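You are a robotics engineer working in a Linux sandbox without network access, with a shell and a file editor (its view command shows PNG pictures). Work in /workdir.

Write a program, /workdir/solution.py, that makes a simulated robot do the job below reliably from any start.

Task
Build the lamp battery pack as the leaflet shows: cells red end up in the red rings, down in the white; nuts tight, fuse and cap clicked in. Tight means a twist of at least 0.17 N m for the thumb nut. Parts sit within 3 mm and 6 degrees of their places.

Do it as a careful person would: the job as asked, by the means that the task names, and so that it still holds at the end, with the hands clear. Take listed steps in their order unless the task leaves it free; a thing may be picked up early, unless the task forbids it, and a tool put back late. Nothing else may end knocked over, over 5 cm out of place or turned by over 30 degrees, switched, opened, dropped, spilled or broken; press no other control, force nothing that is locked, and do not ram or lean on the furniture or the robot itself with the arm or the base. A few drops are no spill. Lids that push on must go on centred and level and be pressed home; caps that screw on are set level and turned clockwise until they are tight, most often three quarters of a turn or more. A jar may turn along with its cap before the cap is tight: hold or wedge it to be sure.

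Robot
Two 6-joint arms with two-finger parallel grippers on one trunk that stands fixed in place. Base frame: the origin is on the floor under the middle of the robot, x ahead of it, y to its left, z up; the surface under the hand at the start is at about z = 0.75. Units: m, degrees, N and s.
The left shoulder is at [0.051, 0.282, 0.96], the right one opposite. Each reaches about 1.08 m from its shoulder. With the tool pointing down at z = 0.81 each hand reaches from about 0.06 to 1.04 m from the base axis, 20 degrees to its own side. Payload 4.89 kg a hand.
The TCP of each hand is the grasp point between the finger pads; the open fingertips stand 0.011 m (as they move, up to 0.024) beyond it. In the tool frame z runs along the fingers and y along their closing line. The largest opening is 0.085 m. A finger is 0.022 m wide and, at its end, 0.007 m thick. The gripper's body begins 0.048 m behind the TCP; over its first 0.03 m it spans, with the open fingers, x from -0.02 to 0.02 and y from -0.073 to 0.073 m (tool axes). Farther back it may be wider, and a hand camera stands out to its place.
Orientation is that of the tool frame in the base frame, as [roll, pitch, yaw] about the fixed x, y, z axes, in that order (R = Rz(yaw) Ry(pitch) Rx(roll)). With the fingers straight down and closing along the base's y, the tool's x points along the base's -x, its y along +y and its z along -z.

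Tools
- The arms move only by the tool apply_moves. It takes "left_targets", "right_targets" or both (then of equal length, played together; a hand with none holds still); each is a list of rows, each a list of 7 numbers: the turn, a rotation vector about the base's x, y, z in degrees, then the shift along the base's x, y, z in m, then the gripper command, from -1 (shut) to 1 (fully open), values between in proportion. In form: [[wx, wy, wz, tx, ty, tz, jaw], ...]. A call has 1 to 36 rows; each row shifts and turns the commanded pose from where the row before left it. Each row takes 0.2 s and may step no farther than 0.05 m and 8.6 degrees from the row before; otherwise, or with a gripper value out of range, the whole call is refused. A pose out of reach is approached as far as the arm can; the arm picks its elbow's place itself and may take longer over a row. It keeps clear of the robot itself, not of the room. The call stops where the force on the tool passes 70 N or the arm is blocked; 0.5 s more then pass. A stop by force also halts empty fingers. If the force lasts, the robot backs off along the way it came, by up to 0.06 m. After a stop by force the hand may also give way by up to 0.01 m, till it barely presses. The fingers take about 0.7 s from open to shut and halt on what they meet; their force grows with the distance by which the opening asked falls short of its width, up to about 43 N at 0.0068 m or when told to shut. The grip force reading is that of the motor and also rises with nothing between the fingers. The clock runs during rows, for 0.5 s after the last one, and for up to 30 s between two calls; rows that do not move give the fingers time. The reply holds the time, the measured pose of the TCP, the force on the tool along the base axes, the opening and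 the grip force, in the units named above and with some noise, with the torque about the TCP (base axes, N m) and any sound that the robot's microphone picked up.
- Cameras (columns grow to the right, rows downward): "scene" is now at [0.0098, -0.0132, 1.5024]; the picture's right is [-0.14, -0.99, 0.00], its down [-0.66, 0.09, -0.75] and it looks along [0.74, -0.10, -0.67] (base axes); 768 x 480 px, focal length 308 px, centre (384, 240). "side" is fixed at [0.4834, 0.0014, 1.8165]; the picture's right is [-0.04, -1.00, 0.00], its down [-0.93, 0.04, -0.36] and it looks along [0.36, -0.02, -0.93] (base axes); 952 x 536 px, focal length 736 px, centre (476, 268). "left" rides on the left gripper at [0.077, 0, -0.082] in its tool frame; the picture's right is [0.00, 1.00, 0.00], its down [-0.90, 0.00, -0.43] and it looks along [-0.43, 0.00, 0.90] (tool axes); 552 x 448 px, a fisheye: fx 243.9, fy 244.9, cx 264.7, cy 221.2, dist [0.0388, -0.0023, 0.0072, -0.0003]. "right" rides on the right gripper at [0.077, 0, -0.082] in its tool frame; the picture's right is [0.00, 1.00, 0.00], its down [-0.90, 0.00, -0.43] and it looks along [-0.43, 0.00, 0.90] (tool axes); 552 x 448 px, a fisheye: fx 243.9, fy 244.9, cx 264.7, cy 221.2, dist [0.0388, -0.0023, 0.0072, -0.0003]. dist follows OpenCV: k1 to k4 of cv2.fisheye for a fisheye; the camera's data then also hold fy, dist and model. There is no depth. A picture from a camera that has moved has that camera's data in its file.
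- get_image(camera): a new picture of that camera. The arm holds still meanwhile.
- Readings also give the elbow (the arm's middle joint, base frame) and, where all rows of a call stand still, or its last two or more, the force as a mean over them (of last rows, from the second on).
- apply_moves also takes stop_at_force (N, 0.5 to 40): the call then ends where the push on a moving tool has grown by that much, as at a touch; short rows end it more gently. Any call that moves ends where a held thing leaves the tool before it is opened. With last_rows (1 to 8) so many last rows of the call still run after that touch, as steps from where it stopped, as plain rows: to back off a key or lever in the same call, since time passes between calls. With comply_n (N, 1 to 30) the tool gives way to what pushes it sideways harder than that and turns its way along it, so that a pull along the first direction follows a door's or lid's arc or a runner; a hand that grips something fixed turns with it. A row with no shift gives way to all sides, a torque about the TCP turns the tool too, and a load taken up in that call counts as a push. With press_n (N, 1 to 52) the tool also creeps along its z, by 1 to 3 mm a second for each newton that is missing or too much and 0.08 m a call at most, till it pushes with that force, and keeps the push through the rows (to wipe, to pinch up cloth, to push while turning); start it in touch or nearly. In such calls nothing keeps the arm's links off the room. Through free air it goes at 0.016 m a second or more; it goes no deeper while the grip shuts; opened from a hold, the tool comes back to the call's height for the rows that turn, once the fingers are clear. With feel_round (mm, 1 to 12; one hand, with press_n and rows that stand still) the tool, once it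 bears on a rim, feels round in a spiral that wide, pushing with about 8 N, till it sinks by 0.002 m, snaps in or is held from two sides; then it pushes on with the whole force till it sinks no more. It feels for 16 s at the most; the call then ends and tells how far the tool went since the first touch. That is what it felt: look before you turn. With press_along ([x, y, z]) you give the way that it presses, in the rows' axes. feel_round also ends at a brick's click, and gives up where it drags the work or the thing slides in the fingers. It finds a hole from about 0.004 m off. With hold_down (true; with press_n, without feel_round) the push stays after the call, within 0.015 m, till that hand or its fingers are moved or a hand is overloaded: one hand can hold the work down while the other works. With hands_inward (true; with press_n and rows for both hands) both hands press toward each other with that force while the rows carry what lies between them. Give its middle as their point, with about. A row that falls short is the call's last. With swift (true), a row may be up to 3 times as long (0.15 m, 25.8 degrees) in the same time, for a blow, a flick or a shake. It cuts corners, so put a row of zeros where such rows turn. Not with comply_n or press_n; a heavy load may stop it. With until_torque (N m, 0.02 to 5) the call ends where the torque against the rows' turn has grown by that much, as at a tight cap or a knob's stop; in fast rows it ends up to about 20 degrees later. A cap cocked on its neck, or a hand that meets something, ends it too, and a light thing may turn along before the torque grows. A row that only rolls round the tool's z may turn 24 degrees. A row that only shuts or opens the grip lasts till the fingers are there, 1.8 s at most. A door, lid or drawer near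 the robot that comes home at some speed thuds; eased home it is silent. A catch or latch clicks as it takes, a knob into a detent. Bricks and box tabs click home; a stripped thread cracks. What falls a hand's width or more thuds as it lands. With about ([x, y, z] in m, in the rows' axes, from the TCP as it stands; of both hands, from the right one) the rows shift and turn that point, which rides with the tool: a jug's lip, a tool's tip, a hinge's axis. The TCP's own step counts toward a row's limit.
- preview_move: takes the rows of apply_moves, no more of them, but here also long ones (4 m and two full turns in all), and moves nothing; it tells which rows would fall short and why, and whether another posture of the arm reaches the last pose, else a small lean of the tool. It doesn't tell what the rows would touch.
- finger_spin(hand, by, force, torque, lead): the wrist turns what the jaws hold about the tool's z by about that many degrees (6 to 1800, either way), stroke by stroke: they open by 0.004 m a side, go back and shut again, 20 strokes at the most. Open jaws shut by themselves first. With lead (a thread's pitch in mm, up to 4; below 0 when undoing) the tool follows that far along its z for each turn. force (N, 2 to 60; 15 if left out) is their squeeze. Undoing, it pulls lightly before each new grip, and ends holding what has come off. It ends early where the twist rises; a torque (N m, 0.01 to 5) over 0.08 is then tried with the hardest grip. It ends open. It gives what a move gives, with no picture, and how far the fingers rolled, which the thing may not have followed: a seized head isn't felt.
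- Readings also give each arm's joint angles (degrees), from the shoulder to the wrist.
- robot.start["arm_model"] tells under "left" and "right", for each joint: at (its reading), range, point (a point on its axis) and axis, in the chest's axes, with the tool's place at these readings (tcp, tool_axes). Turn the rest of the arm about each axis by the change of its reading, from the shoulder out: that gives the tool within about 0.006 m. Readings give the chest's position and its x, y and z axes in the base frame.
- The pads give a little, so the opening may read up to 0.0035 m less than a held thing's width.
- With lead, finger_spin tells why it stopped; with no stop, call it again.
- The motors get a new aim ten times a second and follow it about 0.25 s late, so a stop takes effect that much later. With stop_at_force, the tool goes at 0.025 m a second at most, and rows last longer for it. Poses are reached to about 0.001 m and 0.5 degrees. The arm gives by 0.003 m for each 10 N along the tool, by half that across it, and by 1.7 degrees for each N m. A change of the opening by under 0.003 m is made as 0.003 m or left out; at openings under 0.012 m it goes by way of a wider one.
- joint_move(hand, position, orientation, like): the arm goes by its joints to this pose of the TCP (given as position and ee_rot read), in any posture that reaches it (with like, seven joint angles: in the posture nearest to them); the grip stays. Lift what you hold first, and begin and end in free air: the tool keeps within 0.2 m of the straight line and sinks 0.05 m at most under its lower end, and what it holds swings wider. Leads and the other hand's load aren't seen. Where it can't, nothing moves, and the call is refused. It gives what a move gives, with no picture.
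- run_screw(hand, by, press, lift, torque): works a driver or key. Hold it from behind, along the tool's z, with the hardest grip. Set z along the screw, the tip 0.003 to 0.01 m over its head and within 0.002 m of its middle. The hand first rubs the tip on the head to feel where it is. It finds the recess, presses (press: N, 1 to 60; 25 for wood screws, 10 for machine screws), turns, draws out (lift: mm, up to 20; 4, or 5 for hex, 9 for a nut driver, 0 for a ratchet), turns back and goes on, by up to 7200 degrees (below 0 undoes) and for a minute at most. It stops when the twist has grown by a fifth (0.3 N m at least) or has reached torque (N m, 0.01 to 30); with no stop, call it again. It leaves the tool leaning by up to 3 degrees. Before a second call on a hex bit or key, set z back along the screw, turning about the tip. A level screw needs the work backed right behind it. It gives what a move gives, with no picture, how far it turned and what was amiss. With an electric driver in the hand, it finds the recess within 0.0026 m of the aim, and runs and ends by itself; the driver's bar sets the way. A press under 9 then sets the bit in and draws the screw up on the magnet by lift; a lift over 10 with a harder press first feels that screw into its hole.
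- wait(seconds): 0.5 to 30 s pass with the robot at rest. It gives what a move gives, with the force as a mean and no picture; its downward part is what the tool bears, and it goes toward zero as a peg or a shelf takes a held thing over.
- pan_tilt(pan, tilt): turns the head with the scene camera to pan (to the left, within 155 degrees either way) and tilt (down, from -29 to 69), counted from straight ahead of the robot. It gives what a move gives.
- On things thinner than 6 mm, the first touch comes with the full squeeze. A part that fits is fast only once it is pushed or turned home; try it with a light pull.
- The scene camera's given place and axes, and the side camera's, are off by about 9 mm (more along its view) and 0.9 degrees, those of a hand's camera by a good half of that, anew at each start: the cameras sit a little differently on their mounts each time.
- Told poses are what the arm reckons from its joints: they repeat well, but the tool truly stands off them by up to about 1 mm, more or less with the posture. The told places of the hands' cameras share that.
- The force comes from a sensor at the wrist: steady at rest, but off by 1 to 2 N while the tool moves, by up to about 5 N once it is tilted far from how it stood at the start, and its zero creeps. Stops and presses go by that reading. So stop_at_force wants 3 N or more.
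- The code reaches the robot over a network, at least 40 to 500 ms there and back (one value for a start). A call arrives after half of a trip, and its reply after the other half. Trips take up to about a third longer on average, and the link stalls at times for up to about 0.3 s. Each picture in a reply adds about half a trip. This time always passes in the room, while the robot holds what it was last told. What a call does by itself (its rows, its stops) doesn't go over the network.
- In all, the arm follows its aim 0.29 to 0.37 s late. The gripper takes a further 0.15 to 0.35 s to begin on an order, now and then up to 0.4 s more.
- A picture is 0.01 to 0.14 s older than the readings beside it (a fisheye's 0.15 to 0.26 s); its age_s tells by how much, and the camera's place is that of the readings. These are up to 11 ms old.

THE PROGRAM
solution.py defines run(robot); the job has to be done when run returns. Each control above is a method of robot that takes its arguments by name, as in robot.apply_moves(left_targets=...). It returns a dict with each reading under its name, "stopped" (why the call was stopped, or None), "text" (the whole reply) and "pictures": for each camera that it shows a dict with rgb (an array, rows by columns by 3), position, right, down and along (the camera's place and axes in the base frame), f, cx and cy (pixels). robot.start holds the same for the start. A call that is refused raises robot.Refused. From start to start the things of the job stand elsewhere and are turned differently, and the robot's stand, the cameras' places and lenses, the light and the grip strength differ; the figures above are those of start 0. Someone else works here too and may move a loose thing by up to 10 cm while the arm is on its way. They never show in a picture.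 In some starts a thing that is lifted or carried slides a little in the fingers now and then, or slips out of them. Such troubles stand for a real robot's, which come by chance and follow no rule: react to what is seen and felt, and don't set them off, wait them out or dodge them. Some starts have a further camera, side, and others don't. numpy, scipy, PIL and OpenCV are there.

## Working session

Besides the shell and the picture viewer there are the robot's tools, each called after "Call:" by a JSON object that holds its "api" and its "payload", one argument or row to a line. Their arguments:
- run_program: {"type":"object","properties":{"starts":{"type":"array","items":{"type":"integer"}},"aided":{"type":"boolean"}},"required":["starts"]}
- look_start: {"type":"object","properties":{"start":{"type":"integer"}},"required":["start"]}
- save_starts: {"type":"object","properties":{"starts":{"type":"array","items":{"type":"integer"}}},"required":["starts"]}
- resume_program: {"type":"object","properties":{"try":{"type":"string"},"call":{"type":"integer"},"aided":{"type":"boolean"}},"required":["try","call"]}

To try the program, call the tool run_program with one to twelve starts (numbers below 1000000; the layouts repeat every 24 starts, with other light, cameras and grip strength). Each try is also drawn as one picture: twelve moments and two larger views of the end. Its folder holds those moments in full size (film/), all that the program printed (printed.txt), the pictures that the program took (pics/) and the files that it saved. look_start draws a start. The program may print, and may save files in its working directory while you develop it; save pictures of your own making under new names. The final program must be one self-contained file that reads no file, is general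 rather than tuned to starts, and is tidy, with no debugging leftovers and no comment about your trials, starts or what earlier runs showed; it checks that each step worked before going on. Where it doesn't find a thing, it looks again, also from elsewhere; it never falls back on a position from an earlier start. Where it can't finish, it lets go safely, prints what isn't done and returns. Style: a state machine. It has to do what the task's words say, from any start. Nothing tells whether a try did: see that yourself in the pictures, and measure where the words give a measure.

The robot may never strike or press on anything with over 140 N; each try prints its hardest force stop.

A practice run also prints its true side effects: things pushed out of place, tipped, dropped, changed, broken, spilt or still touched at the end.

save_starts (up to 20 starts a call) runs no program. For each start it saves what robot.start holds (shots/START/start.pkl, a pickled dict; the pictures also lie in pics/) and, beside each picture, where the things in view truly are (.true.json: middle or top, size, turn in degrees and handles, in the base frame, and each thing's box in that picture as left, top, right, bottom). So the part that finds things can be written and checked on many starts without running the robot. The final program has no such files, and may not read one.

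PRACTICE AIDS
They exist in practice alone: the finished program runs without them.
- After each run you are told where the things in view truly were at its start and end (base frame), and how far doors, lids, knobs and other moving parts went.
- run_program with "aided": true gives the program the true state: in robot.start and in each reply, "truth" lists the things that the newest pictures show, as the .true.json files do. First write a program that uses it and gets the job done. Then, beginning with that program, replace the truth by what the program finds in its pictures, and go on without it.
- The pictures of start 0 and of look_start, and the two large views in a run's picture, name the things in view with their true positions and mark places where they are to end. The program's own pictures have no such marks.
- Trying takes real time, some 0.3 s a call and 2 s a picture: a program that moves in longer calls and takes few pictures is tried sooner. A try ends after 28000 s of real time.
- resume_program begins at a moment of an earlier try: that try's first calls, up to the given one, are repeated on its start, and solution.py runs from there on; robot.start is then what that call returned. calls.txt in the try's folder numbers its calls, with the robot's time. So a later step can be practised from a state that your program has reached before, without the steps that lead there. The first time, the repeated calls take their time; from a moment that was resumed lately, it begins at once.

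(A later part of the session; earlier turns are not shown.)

```bash
cd /workdir; sed -n '393,700p' runs/026_start31/dev.log | grep -v -E "^\s+[0-9]+ look" | cut -c1-210 | sed -n '14,62p;135,260p'
```

```text
  835 t2342 r rows2  [-375.8   57.2  -10.1] F [-1.2 -0.1  0.4] w32.4  ['stops so far: 4, the hardest at 70 N']
  836 t2343 r rows1  [-375.8   57.2  -10. ] F [-0.6  0.   0.5] w22.0  ['stops so far: 4, the hardest at 70 N']
  837 t2345 r rows6  [-376.    57.3   24.9] F [-0.8  0.2 -0.2] w22.0  ['stops so far: 4, the hardest at 70 N']
== carry at call 837 t2345
      track socket cap met 0.94 [-376.7   57.3    5.2] moved [-0.2  0.1  0.4] [ 0.1 -0.1 -0. ] err [ 0.5 -0.5 -4. ] truetilt 180 yaw 56.0
  839 t2352 r rows25  [  1.4   0.2 137.6] F [-0.8  0.4 -0.2] w22.0  ['stops so far: 4, the hardest at 70 N']
== insert at call 839 t2352
      track socket cap met 0.88 [ -0.1  -0.  118.7] moved [-1.  -0.   1.1] [ 0.1 -0.4  0. ] err [-0.8  0.1 -3.6] truetilt 179 yaw 41.0
      fit cover met 0.99 [ 0.6  0.9 25.6] moved [ 0.6  0.9 -0.4] [ 0.   0.  -0.2] err [-0.4 -0.1 -0.4] truetilt 0 yaw -90.0
  841 t2353 r rows2  [  2.3   1.1 136.5] F [-0.8  0.3  0.4] w22.0 h31.0 ['stops so far: 4, the hardest at 70 N']
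  842 t2355 r rows5 {'sf': 5} [  2.6   1.  118.4] F [-0.5  0.   0.3] w22.0 h12.9 ['stops so far: 4, the hardest at 70 N']
      track socket cap met 0.61 [ 2.   1.1 98.8] moved [0.1 0.3 0.5] [ 0.   0.1 -0. ] err [ 1.2  0.2 -4.4] truetilt 179 yaw 41.0
      fit cover met 1.00 [ 0.8  1.  25.3] moved [ 0.8  1.  -0.7] [ 0.   0.  -0.2] err [-0.2  0.  -0.7] truetilt 0 yaw -90.0
  844 t2357 r rows2  [  1.6   0.9 117.4] F [-0.5  0.3  0.1] w22.0 h11.5 ['stops so far: 4, the hardest at 70 N']
  845 t2360 r rows10 {'sf': 5} [  1.2   1.  109.8] F [-0.5  0.5  0.9] w22.0 h3.9 ['stops so far: 4, the hardest at 70 N', 'TOUCH 9']
  846 t2362 r rows6 {'press_n': 18} [  1.3   1.1 109.7] F [-3.  -1.3 19.1] w22.0 h3.8 ['stops so far: 4, the hardest at 70 N']
  847 t2364 r rows6 {'press_n': 32} [  1.4   1.3 109.5] F [-5.9 -2.1 32. ] w22.0 h3.6 ['stops so far: 4, the hardest at 70 N']
  848 t2366 r rows6 {'press_n': 50} [  1.8   1.5 105.2] F [-5.3 -2.9 49.2] w22.0 h-0.7 ['stops so far: 4, the hardest at 70 N']
  849 t2368 r rows6 {'press_n': 2} [  1.3   1.5 105.3] F [0.9 0.2 2.9] w22.0 h-0.6 ['stops so far: 4, the hardest at 70 N']
== release at call 849 t2368
  850 t2369 r rows1  [  1.    1.5 104.1] F [-0.3  0.2  0.5] w32.4  ['stops so far: 4, the hardest at 70 N']
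  851 t2371 r rows5  [  0.9   1.4 133.6] F [-0.5  0.   0. ] w32.4  ['stops so far: 4, the hardest at 70 N']
== verify at call 851 t2371
      fit cover met 0.99 [ 0.8  1.1 25.5] moved [ 0.8  1.1 -0.5] [ 0.  -0.  -0.2] err [-0.2  0.1 -0.5] truetilt 0 yaw -90.0
== inspect at call 852 t2371
  853 t2374 r rows10  [-17.8  -9.2 160.4] F [-0.3  0.3  0. ] w85.2  ['stops so far: 4, the hardest at 70 N']
  855 t2381 r rows29  [  0.1 -70.5 121.2] F [ 0.6 -1.1  1.2] w85.2  ['stops so far: 4, the hardest at 70 N']
  857 t2390 r rows36  [  5.6 -24.1 135. ] F [-0.6 -0.5  0.3] w85.2  ['stops so far: 4, the hardest at 70 N']
  858 t2396 r rows27  [ -0.9  -0.1 120.4] F [-0.7  0.7  0.8] w85.2  ['stops so far: 4, the hardest at 70 N']
      fit cover met 0.99 [ 0.8  0.8 25.5] moved [ 0.8  0.8 -0.5] [ 0.   0.  -0.2] err [-0.2 -0.2 -0.5] truetilt 0 yaw -90.0
      fit socket cap met 0.83 [ 0.2  1.6 89.1] moved [-0.5  0.8  0.1] [ 1.3  0.1 -0. ] err [ 0.5 -0.3 -5.1] truetilt 180 yaw 41.0
      fit thumb nut met 0.63 [  0.2 -59.   72. ] moved [-0.4  0.2 -0.1] [-0.5  0.8  0. ] err [ 0.2  0.  -0. ] truetilt 0 yaw 122.0
      fit thumb nut met 0.72 [ 0.9 61.  71.2] moved [ 0.   0.1 -0.9] [-1.6 -0.2  0. ] err [-0.1 -0.  -0.8] truetilt 0 yaw -127.0
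      fit cover met 0.97 [ 0.7  0.7 25.3] moved [-0.1 -0.1 -0.2] [ 0.  -0.2 -0. ] err [-0.3 -0.3 -0.7] truetilt 0 yaw -90.0
== choose at call 859 t2396
== press at call 859 t2396
  860 t2403 r rows23  [  1.4   1.5 144.7] F [-0.6  0.9  0.1] w0.0  ['stops so far: 4, the hardest at 70 N']
      fit cover met 0.98 [ 0.6  1.  25.4] moved [ 0.6  1.  -0.6] [ 0.   0.  -0.1] err [-0.4  0.  -0.6] truetilt 0 yaw -90.0
  862 t2404 r rows2  [  0.3   0.6 130.1] F [-0.4  0.3  0.5] w0.0  ['stops so far: 4, the hardest at 70 N']
  863 t2406 r rows11 {'sf': 5} [  0.2   0.6 123.4] F [-0.3  0.5  1.3] w0.0  ['stops so far: 4, the hardest at 70 N', 'TOUCH 7']
  864 t2408 r rows6 {'press_n': 18} [  0.1   0.6 123.2] F [-3.1 -1.1 19.2] w0.0  ['stops so far: 4, the hardest at 70 N']
  865 t2411 r rows6 {'press_n': 32} [  0.2   0.6 123.1] F [-4.3 -1.8 32.4] w0.0  ['stops so far: 4, the hardest at 70 N']
  866 t2413 r rows6 {'press_n': 50} [  0.3   0.7 122.9] F [-8.4 -3.5 49.7] w0.0  ['stops so far: 4, the hardest at 70 N']
  867 t2415 r rows6 {'press_n': 2} [  0.1   0.8 123.4] F [-1.   0.   2.8] w0.0  ['stops so far: 4, the hardest at 70 N']
  868 t2417 r rows6  [  0.2   0.7 157.3] F [-0.8  0.4  0. ] w0.0  ['stops so far: 4, the hardest at 70 N']
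!! SETBACK the socket cap does not click in
== recover at call 868 t2417
== choose at call 868 t2417
== search at call 868 t2417
== choose at call 935 t2571
   PLAN socket cap left [ 1.9  2.7 87.3] -> [-78.1   2.7  87.3] DRAG cost 0.0 tilts [20, 20] camera 180 hold [ 12.  -11.6 -22.9]
== approach at call 935 t2571
  936 t2584 r rows35  [-439.  -489.6  292.9] F [-0.2 -0.2  0.6] w85.2  ['stops so far: 4, the hardest at 70 N']
  937 t2594 l rows36  [ 19.    2.2 165.4] F [-1.1 -0.9  1.7] w0.0  ['stops so far: 4, the hardest at 70 N']
  938 t2595 l rows2  [ 18.9   2.2 165.4] F [-1.2 -0.9  1.5] w0.0  ['stops so far: 4, the hardest at 70 N']
  940 t2600 l rows18  [ 18.9   2.2 155.2] F [-1.5  0.   1.3] w0.0  ['stops so far: 4, the hardest at 70 N']
      fit socket cap met 0.75 [ 1.7  2.6 87.4] moved [-0.1 -0.1  1.5] [-0.1 -0.1 -0. ] err [-0.1 -0.6 -0.4] truetilt 180 yaw 41.0
      fit socket cap met 0.76 [ 1.5  2.5 87.3] moved [-0.4 -0.1 -0. ] [-2.  -5.8 -0. ] err [-0.7 -0.5 -0.4] truetilt 180 yaw 41.0
      fit socket cap met 0.82 [ 1.5  2.6 87.5] moved [0.  0.  0.2] [ 0.7 -0.9  0.1] err [-0.7 -0.5 -0.2] truetilt 180 yaw 41.0
      fit socket cap met 0.89 [ 1.3  2.7 88.1] moved [-0.4  0.1  0.8] [ 0.1 -0.7  0. ] err [-0.6 -0.5  0.4] truetilt 180 yaw 41.0
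== slide at call 941 t2600
  942 t2602 l rows2  [ 19.    2.3 155.3] F [-1.4 -0.2  1.5] w0.0  ['stops so far: 4, the hardest at 70 N']
  943 t2608 l rows26 {'sf': 3} [ 18.5   2.4 102.9] F [-2.  -0.7  1.6] w0.0  ['stops so far: 4, the hardest at 70 N']
  944 t2613 l rows3 {'sf': 8} [-62.    3.1 109.8] F [-1.2 -0.4  1.4] w0.0  ['heard: thud', 'stops so far: 4, the hardest at 70 N']
  945 t2615 l rows7  [-61.8   2.8 150.4] F [-1.2 -0.2  1.4] w0.0  ['stops so far: 4, the hardest at 70 N']
== choose at call 945 t2615
== search at call 945 t2615
  946 t2623 l rows35  [-438.7  510.8  291.9] F [-1.   0.4  2. ] w0.0  ['stops so far: 4, the hardest at 70 N']
  947 t2631 r rows36  [-78.1   2.4 163.5] F [-0.2 -0.3  0.3] w85.2  ['stops so far: 4, the hardest at 70 N']
  948 t2632 r rows2  [-78.1   2.4 163.8] F [-0.2 -0.1  1.2] w85.2  ['stops so far: 4, the hardest at 70 N']
  950 t2636 r rows14  [-86.5 -29.3 160.8] F [-0.4 -0.1  1.2] w85.2  ['stops so far: 4, the hardest at 70 N']
  952 t2640 r rows14  [-78.3   2.7 164.3] F [-1.   0.   0.3] w85.2  ['stops so far: 4, the hardest at 70 N']
  954 t2644 r rows13  [-109.8   10.7  161.3] F [-0.7  0.1  0.6] w85.2  ['stops so far: 4, the hardest at 70 N']
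  956 t2648 r rows14  [-77.9   2.9 163.5] F [-0.8 -0.2  0.7] w85.2  ['stops so far: 4, the hardest at 70 N']
   missing []
== choose at call 957 t2648
   PLAN socket cap right [-74.5   4.8 -15.3] -> [ 1.1  1.4 86.4] seat cost 5.9 tilts [7, 8] camera -165 hold [ 7.6  0.  22.1]
== approach at call 957 t2648
  958 t2658 r rows21  [-67.6   4.9  52.4] F [-0.7  0.3  0.5] w32.4  ['stops so far: 4, the hardest at 70 N']
      fit socket cap met 0.92 [-74.9   4.8 -15. ] moved [-0.3 -0.  -0. ] [-0.  0.  0.] err [-1.6 -0.2 -2.3] truetilt 48 yaw 108.0
      fit socket cap met 0.90 [-74.8   4.8 -15.2] moved [ 0.1 -0.  -0.1] [-0.2  0.2  0. ] err [-1.6 -0.2 -2.4] truetilt 48 yaw 108.0
== grasp at call 959 t2658
  960 t2662 r rows12 {'sf': 5} [-67.5   5.2   6.4] F [-1.1  0.1  0.7] w32.4  ['stops so far: 4, the hardest at 70 N']
      fit socket cap met 0.89 [-74.5   4.7 -14.4] moved [ 0.4 -0.1  0.7] [ 0.4 -1.   0. ] err [-1.2 -0.3 -1.6] truetilt 48 yaw 108.0
      fit socket cap met 0.81 [-75.    4.7 -13.9] moved [-0.1 -0.1  1.1] [ 0.  -0.1  0. ] err [-1.7 -0.3 -1.2] truetilt 48 yaw 108.0
  962 t2664 r rows2  [-67.5   4.2   8.8] F [-0.7  0.3  0.3] w32.4  ['stops so far: 4, the hardest at 70 N']
  963 t2665 r rows1  [-67.5   4.2   8.8] F [-0.8  0.5  0.2] w21.6  ['stops so far: 4, the hardest at 70 N']
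  964 t2667 r rows6  [-67.5   4.3  43.6] F [-0.6  0.3  0.3] w21.6  ['stops so far: 4, the hardest at 70 N']
== carry at call 964 t2667
      track socket cap met 0.96 [-75.6   4.4  21.6] moved [-0.7  0.2  0.7] [ 0.  -0.4  0. ] err [-2.4 -0.6  0.4] truetilt 49 yaw 108.0
  966 t2671 r rows14  [  9.5   3.  139.1] F [-1.5 -0.2  0.1] w21.6  ['stops so far: 4, the hardest at 70 N']
== insert at call 966 t2671
      track socket cap met 0.75 [  1.5   1.2 116.9] moved [-0.5  0.2  0.4] [ 0.1 -0.4  0. ] err [-2.3 -0.8 -0.4] truetilt 48 yaw 122.0
      fit cover met 1.00 [ 1.   1.1 25.3] moved [ 1.   1.1 -0.7] [ 0.   0.  -0.2] err [ 0.   0.1 -0.7] truetilt 0 yaw -90.0
  968 t2673 r rows2  [  9.4   3.  139. ] F [-0.9  0.2  0.5] w21.6 h30.4 ['stops so far: 4, the hardest at 70 N']
  969 t2675 r rows5 {'sf': 5} [  9.    3.1 122.2] F [-1.   0.   0.3] w21.6 h13.6 ['stops so far: 4, the hardest at 70 N']
      track socket cap met 0.73 [  0.9   1.2 100.3] moved [-0.6 -0.   0.8] [ 0.1 -0.3 -0. ] err [-1.9 -0.7  0.1] truetilt 48 yaw 123.0
      fit cover met 0.99 [ 1.3  1.1 25.4] moved [ 1.3  1.1 -0.6] [ 0.  -0.  -0.2] err [ 0.3  0.1 -0.6] truetilt 0 yaw -90.0
  971 t2677 r rows2  [  8.8   3.3 119.2] F [-1.2 -0.1  0.2] w21.6 h10.9 ['stops so far: 4, the hardest at 70 N']
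  972 t2679 r rows10 {'sf': 5} [  8.3   2.9 115.6] F [-1.1 -0.1  1.3] w21.6 h7.3 ['stops so far: 4, the hardest at 70 N', 'TOUCH 7']
  973 t2680 r rows3  [  8.7   3.  118.9] F [-0.8  0.3  0.6] w21.6 h10.6 ['stops so far: 4, the hardest at 70 N']
  974 t2682 r rows10 {'sf': 5} [  8.5   2.7 115.6] F [-0.8 -0.1  1.3] w21.6 h7.3 ['stops so far: 4, the hardest at 70 N', 'TOUCH 6']
  975 t2684 r rows3  [ 10.1   3.8 118.7] F [-0.9 -0.1  1.1] w21.6 h10.4 ['stops so far: 4, the hardest at 70 N']
  976 t2686 r rows9 {'sf': 5} [  9.9   3.4 116.2] F [-1.7 -0.3  1.5] w21.6 h7.9 ['stops so far: 4, the hardest at 70 N', 'TOUCH 6']
  977 t2687 r rows3  [  9.7   4.4 119.1] F [-0.5  0.3  0.5] w21.6 h10.8 ['stops so far: 4, the hardest at 70 N']
  978 t2689 r rows10 {'sf': 5} [  9.3   4.2 116.5] F [-0.2 -0.1  1.3] w21.6 h8.2 ['stops so far: 4, the hardest at 70 N', 'TOUCH 6']
  979 t2691 r rows3  [  9.4   2.3 119.3] F [-0.4  0.1  0.6] w21.6 h11.0 ['stops so far: 4, the hardest at 70 N']
  980 t2693 r rows10 {'sf': 5} [  8.9   2.3 115.6] F [-0.8  0.4  0.8] w21.6 h7.3 ['stops so far: 4, the hardest at 70 N', 'TOUCH 7']
  981 t2694 r rows3  [  7.7   2.1 118.4] F [-1.  -0.2  0.5] w21.6 h10.1 ['stops so far: 4, the hardest at 70 N']
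  982 t2696 r rows9 {'sf': 5} [  7.8   3.1 115. ] F [-0.2 -0.5  0.9] w21.6 h6.7 ['stops so far: 4, the hardest at 70 N', 'TOUCH 6']
  983 t2698 r rows6 {'press_n': 18} [  7.7   2.2 114.9] F [-2.4 -2.9 17.1] w21.6 h6.6 ['stops so far: 4, the hardest at 70 N']
  984 t2700 r rows6 {'press_n': 32} [  7.9   2.1 114.7] F [-5.3 -5.3 31.5] w21.6 h6.4 ['stops so far: 4, the hardest at 70 N']
  985 t2702 r rows6 {'press_n': 50} [  8.4   3.1 106. ] F [-4.4 -2.4 48.6] w21.2 h-2.3 ['stops so far: 4, the hardest at 70 N']
  986 t2704 r rows6 {'press_n': 2} [  7.9   2.8 106.4] F [-0.8 -0.1  3.3] w21.2 h-1.9 ['stops so far: 4, the hardest at 70 N']
== release at call 986 t2704
  987 t2706 r rows1  [  7.9   2.7 105.2] F [0.  0.1 0.5] w31.6  ['stops so far: 4, the hardest at 70 N']
  988 t2708 r rows5  [  7.8   2.7 135.3] F [-0.2 -0.1  0. ] w31.6  ['stops so far: 4, the hardest at 70 N']
== verify at call 988 t2708
      fit cover met 0.99 [ 1.3  1.2 25.3] moved [ 1.3  1.2 -0.7] [ 0.  -0.  -0.2] err [ 0.3  0.2 -0.7] truetilt 0 yaw -90.0
== inspect at call 989 t2708
  990 t2711 r rows10  [-17.7  -9.4 160.4] F [-0.3  0.2  0.4] w85.2  ['stops so far: 4, the hardest at 70 N']
  992 t2718 r rows29  [ -0.2 -69.8 121.1] F [ 0.1 -1.3  1.6] w85.2  ['stops so far: 4, the hardest at 70 N']
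  994 t2727 r rows36  [  6.8 -26.6 134.2] F [ 0.  -1.3  0.7] w85.2  ['stops so far: 4, the hardest at 70 N']
  995 t2733 r rows29  [  0.   -0.2 119.4] F [0.1 0.1 0.5] w85.2  ['stops so far: 4, the hardest at 70 N']
      fit cover met 0.99 [ 1.4  1.  25.4] moved [ 1.4  1.  -0.6] [ 0.   0.  -0.2] err [ 0.4 -0.  -0.6] truetilt 0 yaw -90.0
      fit socket cap met 0.75 [ 1.1  0.7 90.7] moved [-0.3 -0.2  1.8] [ 0.4 -0.5 -0. ] err [-0.7 -0.2 -1.6] truetilt 42 yaw 117.0
      fit thumb nut met 0.65 [  0.7 -59.1  72. ] moved [-0.5 -0.   0.2] [-2.   3.1  0. ] err [-0.3 -0.1  0. ] truetilt 0 yaw 122.0
      fit thumb nut met 0.54 [ 1.2 61.1 71.4] moved [-0.4  0.1 -0.5] [-1.1  0.9  0. ] err [ 0.2  0.1 -0.6] truetilt 0 yaw -127.0
      fit cover met 0.97 [ 1.2  0.9 25.5] moved [-0.2 -0.   0.1] [0.1 0.1 0. ] err [ 0.2 -0.1 -0.5] truetilt 0 yaw -90.0
== choose at call 996 t2733
== press at call 996 t2733
  997 t2740 r rows24  [  1.6   1.5 144.7] F [-0.3  0.2  0.4] w0.0  ['stops so far: 4, the hardest at 70 N']
      fit cover met 0.98 [ 1.2  1.3 25.4] moved [ 1.2  1.3 -0.6] [ 0.   0.  -0.1] err [ 0.2  0.3 -0.6] truetilt 0 yaw -90.0
  999 t2742 r rows2  [  0.9   1.6 130.3] F [-0.7  0.   0.9] w0.0  ['stops so far: 4, the hardest at 70 N']
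  1000 t2744 r rows11 {'sf': 5} [  1.2   1.5 125.3] F [-0.7  0.1  1.1] w0.0  ['stops so far: 4, the hardest at 70 N', 'TOUCH 6']
  1001 t2746 r rows6 {'press_n': 18} [  1.5   1.4 124.9] F [-0.8 -0.3 17.7] w0.0  ['stops so far: 4, the hardest at 70 N']
  1002 t2748 r rows6 {'press_n': 32} [  2.7   1.9 124.2] F [-0.5  1.6 31.3] w0.0  ['stops so far: 4, the hardest at 70 N']
  1003 t2750 r rows6 {'press_n': 50} [  1.    1.6 116. ] F [-6.1 -2.4 46.7] w0.0  ['heard: snap', 'stops so far: 4, the hardest at 70 N']
  1004 t2752 r rows6 {'press_n': 2} [  1.4   1.6 116.3] F [-0.1  0.4  3.4] w0.0  ['stops so far: 4, the hardest at 70 N']
  1005 t2754 r rows6  [  1.3   1.6 150.6] F [-0.9 -0.1  0.5] w0.0  ['stops so far: 4, the hardest at 70 N']
== verify at call 1005 t2754
      fit cover met 0.98 [ 1.4  1.3 25.4] moved [ 1.4  1.3 -0.6] [ 0.   0.  -0.2] err [ 0.4  0.3 -0.6] truetilt 0 yaw -90.0
      fit socket cap met 0.80 [ 1.2  1.1 87.1] moved [-0.2 -0.2  0.7] [ 0.6 -0.4 -0. ] err [ 0.4  0.2 -0.1] truetilt 0 yaw 114.0
== choose at call 1006 t2754
== finish at call 1006 t2754
  1007 t2763 r rows36  [-438.6 -490.   292.3] F [-0.3 -0.4  0.8] w0.0  ['stops so far: 4, the hardest at 70 N']
  1008 t2764 r rows1  [-438.6 -490.   292.3] F [-0.4  0.   0.5] w0.0  ['stops so far: 4, the hardest at 70 N']
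cpu 63.201320962
```

```bash
cd /workdir; cat src/45_vision.py src/47_find.py; grep -n -A6 "def fingertip_reach" src/30_arm.py
```

```text
# --------------------------------------------------------------------------- measuring parts

WEIGHTS = {"black": 0.6, "white": 0.15, "steel": 0.6, "": 0.0}   # how telling the dull paints are


class Trace:
    """Points on a part's outline, and where one picture shows that outline."""

    def __init__(self, part, view, others, reach):
        self.view = view
        eye = transform(inverse(part.T), view.eye)
        points, tangents = map(np.concatenate, zip(*(s.outline(eye, part.kind.spacing) for s in part.kind.solids)))
        pixels = view.project(transform(part.T, points))
        normals = unit(view.project(transform(part.T, points + 1e-4 * tangents)) - pixels)[:, ::-1] * (1, -1)

        # An outline point counts where it is in plain sight and has different paints on its two sides.
        own = part.solids()
        solids = own + list(others) + view.gripper(1.2 * MM)
        depth, index = cast(solids, view.eye, view.rays(pixels + normals * np.array([-0.5, 0, 0.5])[:, None, None]))
        distance = np.linalg.norm(points - eye, axis=1)
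        paints = np.array([s.paint for s in solids] + [""])[index]
        mine = (index >= 0) & (index < len(own))
        keep = view.frames(pixels, reach + 4) & (depth[1] > distance - 0.5 * MM) & (paints[0] != paints[2]) \
            & (mine[0] | mine[2]) & (mine | (depth > distance - 1.5 * MM)).all(0)
        points, pixels, normals, paints, mine = points[keep], pixels[keep], normals[keep], paints[:, keep], mine[:, keep]

        # The change of paint along the normal gives the edge roughly; the change of colour there gives it finely.
        steps = np.arange(-reach - 1, reach + 1.01, 0.5)
        line = pixels[:, None] + normals[:, None] * steps[:, None]
        lead = np.zeros(line.shape[:2])
        for paint in set(paints.ravel()) - {""}:
            lead += ((paints[0] == paint) * 1.0 - (paints[2] == paint))[:, None] * view.suits(paint, line)
        fall = lead[:, :-4] - lead[:, 4:]
        best = np.argmax(fall * np.exp(-0.5 * (steps[2:-2] / (1.5 * reach)) ** 2), 1)
        offset, steps = steps[2:-2][best], np.arange(-2.5, 2.51, 0.5)
        greyless = 0.8 * np.isin(paints, list(HUES)).any(0)[:, None]
        picture = view.light
        for _ in range(2):
            light = sample(picture, pixels[:, None] + normals[:, None] * (offset[:, None] + steps)[..., None])
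            contrast = light[:, -3:].mean(1) - light[:, :3].mean(1)
            lighter = contrast.mean(1)
            contrast -= greyless * lighter[:, None]
            change = np.einsum("nsc,nc->ns", light[:, 2:] - light[:, :-2], unit(contrast)).clip(0) ** 2 + 1e-12
            offset = offset + change @ steps[1:-1] / change.sum(1)
        found = (fall[np.arange(len(best)), best] > 0.18) & (np.abs(offset) < reach + 1)

        self.expected = len(points)
        self.points, self.normals = points[found], normals[found]
        self.seen = (pixels + normals * offset[:, None])[found]
        self.darkward = -(lighter / (light.mean((1, 2)) + 0.01)).clip(-1, 1)[found]

    def misses(self, T, bloom=0.0):
        """How many pixels the outline of a part at pose T lies off the one seen."""
        return ((self.view.project(transform(T, self.points)) - self.seen) * self.normals).sum(1) + bloom * self.darkward


def adjust(place, doubt, part, views, others, reaches):
    """Lays a part's outline on the pictures by changing the numbers that place() takes, each within its doubt.

    Returns the share of the outline that is then met.
    """
    x = np.zeros(len(doubt) + 1)
    for reach in reaches:
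        traces = [Trace(part, view, others, reach) for view in views]
        slack = 0.4 + 0.15 * reach

        def residuals(x):
            place(x[:-1] * doubt)
            scaled = [(t.misses(part.T, x[-1]) / slack, 0.3 + len(t.points) / 100) for t in traces]
            return np.concatenate([np.sign(r) * np.sqrt(np.log1p(r * r) / share) for r, share in scaled] + [x])

        x = least_squares(residuals, x, diff_step=1e-3, max_nfev=8, method="trf").x
        place(x[:-1] * doubt)
    met = sum((np.abs(t.misses(part.T, x[-1])) < 1).sum() for t in traces)
    return met / max(10, sum(t.expected for t in traces))


def nudged(T, change, axes=UPRIGHT):
    """A pose shifted (first three numbers) and turned (last three) about its own origin."""
    return pose(T[:3, 3] + axes @ change[:3], turn(axes @ change[3:], 1) @ T[:3, :3])


def fit(part, views, others, shift, lean, reaches=(5, 3, 2), axes=UPRIGHT):
    """Refines a part's pose, which is in doubt by shift (mm) and lean (degrees) along and about the axes."""
    start = part.T

    def place(change):
        part.T = nudged(start, change, axes)
        if part.kind.main.round:
            part.T = pose(part.position, swing(start[:3, 2], part.axis) @ start[:3, :3])

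    return adjust(place, np.r_[np.ones(3) * shift * MM, np.ones(3) * lean], part, views, others, reaches)


def evidence(part, views, others):
    """How much of the pictures a part explains: a sum over its pixels, and the share of its main paint that is met."""
    own, total, met = part.solids() + [mark.moved(part.T) for mark in part.kind.marks], 0.0, []
    for view in views:
        hull = view.project(transform(part.T, part.kind.skin))
        low, high = hull.min(0), hull.max(0)
        step = max(1.0, (high - low).max() / 40)
        pixels = np.mgrid[low[0]:high[0]:step, low[1]:high[1]:step].reshape(2, -1).T
        pixels = pixels[view.frames(pixels)]
        if len(pixels):
            index = cast(own + list(others) + view.gripper(2 * MM), view.eye, view.rays(pixels))[1]
            for k, solid in enumerate(own):
                suits = view.suits(solid.paint, pixels[index == k])
                total += WEIGHTS.get(solid.paint, 1.0) * (2 * suits - 1).sum() * step ** 2
                if k == 0 and len(suits) > 12:
                    met.append(suits.mean())
    return total, np.mean(met or 0)


def track(part, view, others, closing):
    """The pose of a held part in one picture. It may have slid down between the pads, which close along the given line."""
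    across = unit(cross(closing, EZ))
    axes = np.stack([across, closing, cross(across, closing)], 1)
    near = Part(part.kind, part.T)
    met = fit(near, [view], others, (0.4, 0.15, 2.5), (0.3, 0.5, 1.0 if part.kind is COVER else 0.3), axes=axes)
    if met < 0.5 and part.kind is not CIRCUIT:
        far = max((Part(part.kind, shifted(part.T, -by * MM * axes[:, 2])) for by in range(4, 25, 4)),
                  key=lambda slid: evidence(slid, [view], others)[0])
        if fit(far, [view], others, (0.7, 0.15, 3), (0.3, 0.5, 1), (6, 3, 2), axes) > met + 0.2 \
                and evidence(far, [view], others)[0] > evidence(near, [view], others)[0] + 350:
            return far.T
    return near.T


# --------------------------------------------------------------------------- the holder and the cameras

RING_CENTRES = np.array([(x, y, 0) for x, y, _ in RINGS]) * MM
RING_MATCH = 0.36


def spot_rings(view, span, yaws):
    """The best match of the holder's rings near the jig's origin: its score and the rings' middles."""
    xs, ys = (np.arange(-s, s, MM) for s in span)
    plane = np.stack(np.meshgrid(xs, ys, [0.0], indexing="ij"), -1)[:, :, 0]
    picture = sample(view.rgb, view.project(plane)).astype(np.float32)
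    maps = {"red": np.maximum(picture[..., 0] - picture[..., 1], 0), "white": picture.min(2)}
    patch = np.stack(np.meshgrid(np.arange(-42, 43), np.arange(-58, 59), indexing="ij"), -1) * MM
    best = (-2, None)
    for yaw, scale in itertools.product(yaws, (0.94, 0.97, 1, 1.03, 1.06)):
        centres = RING_CENTRES @ turn(EZ, yaw).T * scale
        score = 0
        for paint, image in maps.items():
            rings = centres[[p == paint for _, _, p in RINGS], :2]
            radius = np.linalg.norm(patch[:, :, None] - rings, axis=-1).min(-1) / scale
            score += cv2.matchTemplate(image, np.float32(ramp(np.abs(radius - 10.8 * MM), 2 * MM, MM)), cv2.TM_CCOEFF_NORMED) / 2
        i, j = np.unravel_index(score.argmax(), score.shape)
        if score[i, j] > best[0]:
            best = (score[i, j], centres + plane[i + 42, j + 58])
    return best


def find_holder(view):
    """Sets the hand's jig frame roughly, from one picture."""
    score, centres = spot_rings(view, (0.25, 0.4), range(-20, 21, 5))
    if score > RING_MATCH:
        yaw = heading(centres[:4].mean(0) - centres[4:].mean(0))
        view.hand.jig = view.hand.jig @ pose(centres.mean(0), turn(EZ, yaw))
        view.settle()
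    return score > RING_MATCH


def calibrate(hand, views):
    """Finds the camera's mount, the jig's frame and the holder's grey from pictures of the empty holder."""
    def setter():
        mount, jig = hand.mount, hand.jig

        def place(change):
            hand.mount = mount @ nudged(pose(), change[:6])
            hand.jig = jig @ nudged(pose(), np.r_[change[6:9], 0, 0, change[9]])
            for view in views:
                view.settle()
        return place

    matches = [(view, *spot_rings(view, (0.08, 0.09), (-4, 0, 4))) for view in views]
    pixels = [(view, view.project(centres)) for view, score, centres in matches if score > RING_MATCH]
    if len(pixels) < 4:
        return False
    doubt, place = np.array([0.01] * 3 + [1] * 3 + [0.02, 0.02, 0.05 * MM, 5]), setter()

    def residuals(x):
        place(x * doubt)
        return np.concatenate([(view.project(RING_CENTRES) - seen).ravel() for view, seen in pixels] + [x])

    x = least_squares(residuals, np.zeros(10), loss="soft_l1").x
    bare = np.array(list(itertools.product((-30, -15, 15, 30), (-70, -55, 55, 70), (0,)))) * MM
    hand.grey = np.median(np.concatenate([sample(v.rgb, v.project(bare))[v.sees(bare)] for v in views]), 0) / HOLDER_GREY
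    place(x * doubt)
    return adjust(setter(), doubt, Part(HOLDER, pose()), views, FIXTURES, (3, 2, 1.5)) > 0.6


# --------------------------------------------------------------------------- finding parts

VOXEL = 4 * MM
WHOLE_TABLE = (np.array([-0.44, -0.6, TABLE_LEVEL + 3 * MM]), np.array([0.32, 0.6, 0.085]))


def climb(score, positions, rotations, shift, lean, rounds=5, brood=360):
    """The pose with the best score, by random steps that shrink from round to round."""
    random = np.random.default_rng(0)
    for scale in 0.6 ** np.arange(rounds):
        parents = np.arange(brood) % len(positions)
        fresh = (np.arange(brood) >= len(positions))[:, None] * scale
        positions = positions[parents] + random.normal(size=(brood, 3)) * shift * fresh
        rotations = Rotation.from_rotvec(random.normal(size=(brood, 3)) * lean * fresh, True).as_matrix() @ rotations[parents]
        best = np.argsort(-score(positions, rotations))[:12]
        positions, rotations = positions[best], rotations[best]
    return pose(positions[0], rotations[0])


def scattered(cloud, positions, rotations):
    """A cloud of points at each of many poses."""
    return cloud @ rotations.transpose(0, 2, 1) + positions[:, None]


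def guesses(kind, centre, views):
    """Poses that fill a kind's paint about a point: standing and lying, flat and askew, either way up."""
    main = kind.main
    clouds = {solid.paint: solid.moved(inverse(main.T)).skin(solid.half.max() / 2.5)
              for solid in kind.solids[:2 if kind is PLATE else 1]}
    shift = main.half.max() / 4 * np.array([1, 1, 0.6])
    ground = BOARD_LEVEL if (np.abs(centre[:2]) < FIXTURES[1].half[:2] - kind.radius).all() else TABLE_LEVEL

    def score(positions, rotations):
        total = 0
        for paint, cloud in clouds.items():
            points = scattered(cloud, positions, rotations).astype(np.float32)
            sunk = np.maximum(ground - points[..., 2].min(1), 0)
            total += np.mean([view.suits(paint, view.project(points)).mean(1) for view in views], 0) - 30 * sunk
        return total

    for attitude in kind.attitudes:
        rotations = np.array([turn(EZ, yaw) @ attitude for yaw in range(-90, 90, 15)])
        poses = [climb(score, np.tile(centre, (12, 1)), rotations, shift, (0, 0, 10))]
        poses.append(climb(score, poses[0][None, :3, 3], poses[0][None, :3, :3], shift / 3, 20))
        if kind is FUSE:   # its body is nearly square
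            poses.append(pose(poses[0][:3, 3], turn(EZ, 90) @ poses[0][:3, :3]))
        for T, flip in itertools.product(poses, [UPRIGHT] if kind.wide or kind is NUT else [UPRIGHT, INVERTED]):
            yield Part(kind, T @ pose(rotation=flip) @ inverse(main.T))


def gaps_below(part, others):
    """How far a part's lowest point is above what lies beneath it, at a few spots."""
    skin = part.skin()
    ends = skin[np.r_[skin[:, :2].argmin(0), skin[:, :2].argmax(0)]]
    spots = (ends + part.position) * (0.5, 0.5, 0) + skin[:, 2].max() * EZ
    return np.array([cast(others, spot, -EZ[None])[0][0] for spot in spots]) - np.ptp(skin[:, 2])


def refit(part, views, others, shift):
    """Fits a resting part, which counts as flat unless leaning suits the pictures clearly better."""
    flat, askew = Part(part.kind, part.levelled()), Part(part.kind, part.T)
    met = 0.0
    if part.lean < 30:
        gap, doubt = min(gaps_below(flat, others), key=abs), shift
        if abs(gap) < 3.5 * MM:   # it lies on something known
            flat.T, doubt = shifted(flat.T, -gap * EZ), (shift, shift, 0.4)
        met, part.T = fit(flat, views, others, doubt, (0.3, 0.3, 2 * shift)), flat.T
    if met < 0.9:
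        leaning = [fit(askew, views, others, shift, 15, reaches) for reaches in ((6, 4), (4, 3, 2))][-1]
        if leaning > met + (0.15 if part.kind is CAP or 0 < met < 0.45 else 0.07):
            part.T, met = askew.T, leaning
    return met


def credit(part, views, others, shift):
    """Fits a guess at a part and tells how well it then accounts for the pictures; zero if it can't be so."""
    kind, flat = part.kind, part.lean < 1
    outlined = fit(part, views, others, shift, (0.3, 0.3, 2 * shift) if flat else 2.5 * shift)
    total, painted = evidence(part, views, others)
    bulky = [solid for solid in others if solid.half[0] > 4 * MM or kind is not NUT]   # a nut may sit round a stud or a peg
    ground = [solid for solid in others if solid.half[0] > 0.02] if kind is CAP else FIXTURES[:2]
    headlong = kind is CIRCUIT and part.axis[2] < -0.9   # it stands only in a slot, the right way up
    if headlong or clearance(part.position[None], bulky) < -1.5 * MM or outlined < 0.2 or painted < 0.25:
        return 0.0
    unsunk = ramp(clearance(part.skin(), ground), -6 * MM, -1.5 * MM)
    weight = 0.2 if kind in (COVER, CAP) else 1   # their outlines say little about which way up they are
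    return (total + min(0.03 * total, 50) * part.axis[2]) * outlined ** weight * unsunk * (1 if flat else 0.85)


def identify(kinds, centre, views, others):
    """The part that best accounts for a patch of paint about a point, or None."""
    views = sorted((v for v in views if v.sees(centre[None], others)[0]), key=lambda v: np.linalg.norm(v.eye - centre))[:7]
    credits = {}
    for kind in kinds if len(views) > 1 else ():
        weighed = [(*evidence(part, views, others), part) for part in guesses(kind, centre, views)]
        parts = [part for _, painted, part in sorted(weighed, key=lambda entry: -entry[0]) if painted > 0.25]
        flat, askew = [p for p in parts if p.lean < 1], [p for p in parts if p.lean >= 1]
        credits.update({part: credit(part, views, others, 6) for part in flat[:2 if kind.main.round else 4] + askew[:2]})
    if max(credits.values(), default=0) <= 0:
        return None
    best = max(credits, key=credits.get)
    frame = best.kind.main.T
    for R in best.kind.lookalikes:
        twin = Part(best.kind, best.T @ frame @ pose(rotation=R) @ inverse(frame))
        credits[twin] = credit(twin, views, others, 4)
    part = max(credits, key=credits.get)
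    outlined = refit(part, views, others, 4)
    return part if outlined > 0.42 and outlined * evidence(part, views, others)[1] > 0.2 else None


def discover(wanted, views, others, region=WHOLE_TABLE):
    """Finds loose parts in a region. Wanted is a list of kinds, one entry for each part that is looked for."""
    wanted, others, found = list(wanted), list(others), []
    voxels = np.mgrid[tuple(slice(a, b, VOXEL) for a, b in zip(*region))].astype(np.float32)
    shape, voxels = voxels.shape[1:], voxels.reshape(3, -1).T
    paints = list(dict.fromkeys(kind.main.paint for kind in KINDS if kind in wanted))
    votes, framed = np.zeros((len(paints), len(voxels)), np.float32), np.zeros(len(voxels), np.float32)
    for view in views:
        near = np.flatnonzero(np.linalg.norm(voxels - view.eye, axis=1) < 0.45)
        pixels = view.project(voxels[near])
        inside = view.frames(pixels)
        near, (columns, rows) = near[inside], pixels[inside].round().astype(int).T
        framed[near] += 1
        for tally, paint in zip(votes, paints):
            tally[near] += view.tint(paint)[rows, columns] / 255

    for tally, paint in zip(votes, paints):
        likely = np.flatnonzero(tally > np.maximum(1.5, 0.3 * framed))
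        likely = likely[np.min([s.distance(voxels[likely]) for s in others], 0) > (5 * MM if paint == "knob" else MM)]
        if not len(likely):
            continue
        seen = np.array([view.sees(voxels[likely], others) for view in views])
        suits = np.array([view.suits(paint, view.project(voxels[likely])) for view in views])
        filled = np.zeros(len(voxels), np.float32)
        filled[likely] = ramp((suits * seen).sum(0) / (seen.sum(0) + 1), 0.35, 0.85)
        failures = 0
        while failures < 6 and (kinds := [k for k in KINDS if k in wanted and k.main.paint == paint]):
            size = min(kind.main.half.max() for kind in kinds)
            dense = ndimage.gaussian_filter(filled.reshape(shape), 0.4 * size / VOXEL, mode="constant").ravel()
            if filled.max() < 0.2:
                break
            centre = voxels[dense.argmax()].astype(float)
            part = identify(kinds, centre, views, others)
            spent = np.linalg.norm(voxels[likely] - centre, axis=1) < (0.5 if part else 1.3) * size
            if part:
                spent |= np.min([s.distance(voxels[likely]) for s in part.solids()], 0) < 2 * VOXEL
                wanted.remove(part.kind)
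                others += part.solids()
                found.append(part)
            failures += part is None
            filled[likely[spent]] = 0
    return found


def find_leaflet(views, others):
    """The leaflet that leans behind the board, known by its white lower margin over the table; or None."""
    face = LEAFLET.main.T[:3, :3]
    along, up = np.linspace(-0.2, 0.2, 21), np.linspace(0.015, 0.075, 5)
    inner, outer = (np.array([(0, y, 5 * MM + inset) for y in along] + [(0, s * (0.21 - inset), z) for s in (1, -1) for z in up]) @ face.T
                    for inset in (4 * MM, -5 * MM))
    views = [view for view in views if view.eye[0] > -0.12]

    def score(positions, rotations):
        total = 0
        for view, (cloud, sign) in itertools.product(views, ((inner, 1), (outer, -1))):
            pixels = view.project(scattered(cloud, positions, rotations))
            total += sign * (view.suits("white", pixels) * view.frames(pixels)).sum(1)
        return total

    grid = np.array(list(itertools.product(np.arange(0.17, 0.26, 0.012), np.arange(-0.3, 0.3, 0.012), [TABLE_LEVEL])))
    leaflet = Part(LEAFLET, climb(score, grid, np.tile(UPRIGHT, (len(grid), 1, 1)), (0.01, 0.01, 0), (0, 0, 5), 6, 600))
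    outlined = fit(leaflet, views, others, (5, 5, 1), (0.1, 3, 2), (8, 5, 3))
    return leaflet if outlined > 0.25 else None


18:def fingertip_reach(opening):
19-    """How far the fingertips stand beyond the TCP."""
20-    return math.sqrt(0.0575 ** 2 - (opening / 2 - 0.0057) ** 2) - 0.0333
21-
22-
23-@functools.lru_cache(None)
24-def gripper_solids(opening_mm):
```

```bash
cd /workdir; for r in runs/01[5-8]_start*; do grep -h "has left the" $r/printed.txt | sed "s|^|$r |"; done | cut -c1-120; ls runs/026_start31/v0{68,69,77,78,79,80,81,82,83}*.pkl | tr '\n' ' '; cat dev/vv.py; cat dev/t_srch.py
```

```text
runs/015_start11 Setback in carry: the thumb nut has left the right hand
runs/015_start2 Setback in carry: the cell has left the left hand
runs/015_start21 Setback in grasp: the cell has left the left hand
runs/015_start21 Setback in carry: the cell has left the left hand
runs/015_start23 Setback in grasp: the cell has left the left hand
runs/015_start23 Setback in grasp: the circuit board has left the right hand
runs/015_start23 Setback in grasp: the thumb nut has left the right hand
runs/015_start3 Setback in carry: the circuit board has left the left hand
runs/015_start38 Setback in carry: the cell has left the left hand
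runs/015_start38 Setback in carry: the fuse has left the right hand
runs/017_start10 Setback in carry: the circuit board has left the left hand
runs/017_start10 Setback in carry: the cell has left the left hand
runs/017_start12 Setback in carry: the circuit board has left the left hand
runs/017_start12 Setback in carry: the contact plate has left the right hand
runs/017_start13 Setback in carry: the circuit board has left the left hand
runs/017_start2 Setback in carry: the circuit board has left the left hand
runs/017_start2 Setback in carry: the fuse has left the right hand
runs/017_start2 Setback in carry: the fuse has left the right hand
runs/017_start2 Setback in carry: the cover has left the right hand
runs/017_start2 Setback in carry: the socket cap has left the left hand
runs/017_start21 Setback in carry: the cell has left the left hand
runs/017_start21 Setback in carry: the cell has left the right hand
runs/017_start23 Setback in carry: the cell has left the left hand
runs/017_start23 Setback in carry: the cell has left the left hand
runs/017_start23 Setback in carry: the cover has left the right hand
runs/017_start3 Setback in grasp: the cell has left the left hand
runs/017_start3 Setback in carry: the cell has left the left hand
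runs/017_start3 Setback in carry: the circuit board has left the left hand
runs/017_start3 Setback in carry: the contact plate has left the right hand
runs/017_start3 Setback in carry: the thumb nut has left the right hand
runs/017_start3 Setback in carry: the socket cap has left the left hand
runs/017_start4 Setback in carry: the circuit board has left the left hand
runs/017_start4 Setback in carry: the cover has left the right hand
runs/017_start5 Setback in carry: the socket cap has left the left hand
runs/017_start6 Setback in carry: the circuit board has left the left hand
runs/017_start6 Setback in carry: the contact plate has left the right hand
runs/017_start6 Setback in carry: the thumb nut has left the right hand
runs/017_start6 Setback in carry: the socket cap has left the left hand
runs/017_start8 Setback in carry: the circuit board has left the left hand
runs/018_start24 Setback in carry: the thumb nut has left the right hand
runs/018_start31 Setback in grasp: the cell has left the left hand
runs/018_start31 Setback in carry: the thumb nut has left the left hand
runs/018_start38 Setback in carry: the cell has left the left hand
runs/018_start38 Setback in carry: the contact plate has left the right hand
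runs/018_start41 Setback in carry: the cell has left the right hand
runs/018_start41 Setback in carry: the cell has left the right hand
runs/018_start44 Setback in carry: the circuit board has left the left hand
runs/026_start31/v0680.pkl runs/026_start31/v0682.pkl runs/026_start31/v0684.pkl runs/026_start31/v0686.pkl runs/026_start31/v0688.pkl runs/026_start31/v0691.pkl runs/026_start31/v0693.pkl runs/026_start31/v0696.pkl runs/026_start31/v0770.pkl runs/026_start31/v0776.pkl runs/026_start31/v0778.pkl runs/026_start31/v0780.pkl runs/026_start31/v0782.pkl runs/026_start31/v0784.pkl runs/026_start31/v0786.pkl runs/026_start31/v0788.pkl runs/026_start31/v0791.pkl runs/026_start31/v0793.pkl runs/026_start31/v0795.pkl runs/026_start31/v0797.pkl runs/026_start31/v0799.pkl runs/026_start31/v0801.pkl runs/026_start31/v0803.pkl runs/026_start31/v0805.pkl runs/026_start31/v0808.pkl runs/026_start31/v0810.pkl runs/026_start31/v0813.pkl runs/026_start31/v0815.pkl runs/026_start31/v0817.pkl runs/026_start31/v0819.pkl runs/026_start31/v0821.pkl runs/026_start31/v0823.pkl runs/026_start31/v0825.pkl runs/026_start31/v0827.pkl runs/026_start31/v0829.pkl runs/026_start31/v0831.pkl runs/026_start31/v0834.pkl runs/026_start31/v0838.pkl """vv.py run kindname call...  : overlay of a part as believed at that look"""
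from off import *
KN={k.name:k for k in KINDS+(HOLDER,)}
def load(run,n):
    d=pickle.load(open(f'/workdir/runs/{run}/v{n:04d}.pkl','rb')); S=d['snap']; link=OffLink(); H={s:Hand(link,s) for s in SIDES}
    loose=[Part(KN[k],T) for k,T in S['loose']]; seats=[s for st in leaflet_steps() for s in st]
    fitted=[Part(s.kind,T) for s,T in zip(seats,S['seats']) if T is not None]
    for side,jig,mount,grey,asked,ld,grip in S['hands']:
        h=H[side]; h.jig,h.mount,h.grey,h.grip=jig,mount,grey,grip; h.load=None if ld is None else loose[ld]
    h=H[d['cam']]; setpose(h,d['told'],d['w']); pic=dict(d['pic']); pic['rgb']=cv2.imdecode(pic['rgb'],1); v=View(h,pic)
    v.holder=Part(HOLDER,S['holder']); v.loose,v.fitted,v.truth,v.y0=loose,fitted,d['truth'],S['y0']; v.part=None if S['part'] is None else loose[S['part']]; v.state=S['state']
    v.others=lambda *but: FIXTURES+[Solid(*b) for b in S['backdrop']]+[s for p in [v.holder]+loose+fitted if p not in but for s in p.solids()]
    return v
def pick(v,name):
    if name=='holder': return v.holder
    if v.part is not None and name in v.part.kind.name: return v.part
    c=[p for p in v.fitted[::-1]+v.loose if name in p.kind.name]; return c[0]
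if __name__=='__main__':
    run,name=sys.argv[1:3]; ims=[]
    for n in sys.argv[3:]:
        v=load(run,int(n))
        if name=='raw': ims.append(v.rgb); continue
        p=pick(v,name); im=overlay(p,v,v.others(p),r=None,scale=4); im=cv2.resize(im,(500,500),interpolation=cv2.INTER_AREA); ims.append(im)
    rows=[np.hstack(ims[i:i+3]+[np.zeros_like(ims[0])]*(3-len(ims[i:i+3]))*(len(ims)>3)) for i in range(0,len(ims),3)]
    cv2.imwrite('/tmp/vv.png',np.vstack(rows)[...,::-1])
"""t_srch.py run nth... : redo the nth search of a run from its recorded pictures"""
from vv import *
import re
def searches(run):
    st=None; out=[]
    for l in open(f'/workdir/runs/{run}/dev.log'):
        if l.startswith('== '):
            st=l.split()[1]
            if st=='search': out.append([])
        m=re.match(r'  (\d+) look',l)
        if m and st=='search': out[-1].append(int(m[1]))
    return out
def redo(run,ns):
    V=[load(run,n) for n in ns]; v=V[-1]; known=[p.kind for p in v.loose+v.fitted]
    miss=[k for k in KINDS for _ in range(k.count-known.count(k))]; t=time.time()
    F=discover(miss,V,v.others())
    print(run,ns[0],[k.name for k in miss],'%.0fs'%(time.time()-t),[(p.kind.name,p.position*1e3,p.axis,round(p.lean),round(fit(Part(p.kind,p.T),V,v.others(),.1,.1,(2,)),2)) for p in F],flush=True)
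    return V,F
if __name__=='__main__':
    run=sys.argv[1]; S=searches(run)
    for k in map(int,sys.argv[2:]) if sys.argv[2:] else range(len(S)): redo(run,S[k])
```

```bash
cd /workdir/dev; export OMP_NUM_THREADS=1 OPENBLAS_NUM_THREADS=1; python3 vv.py 026_start31 cap 691 693 696 831 834 838
```

```text
(no output)
```

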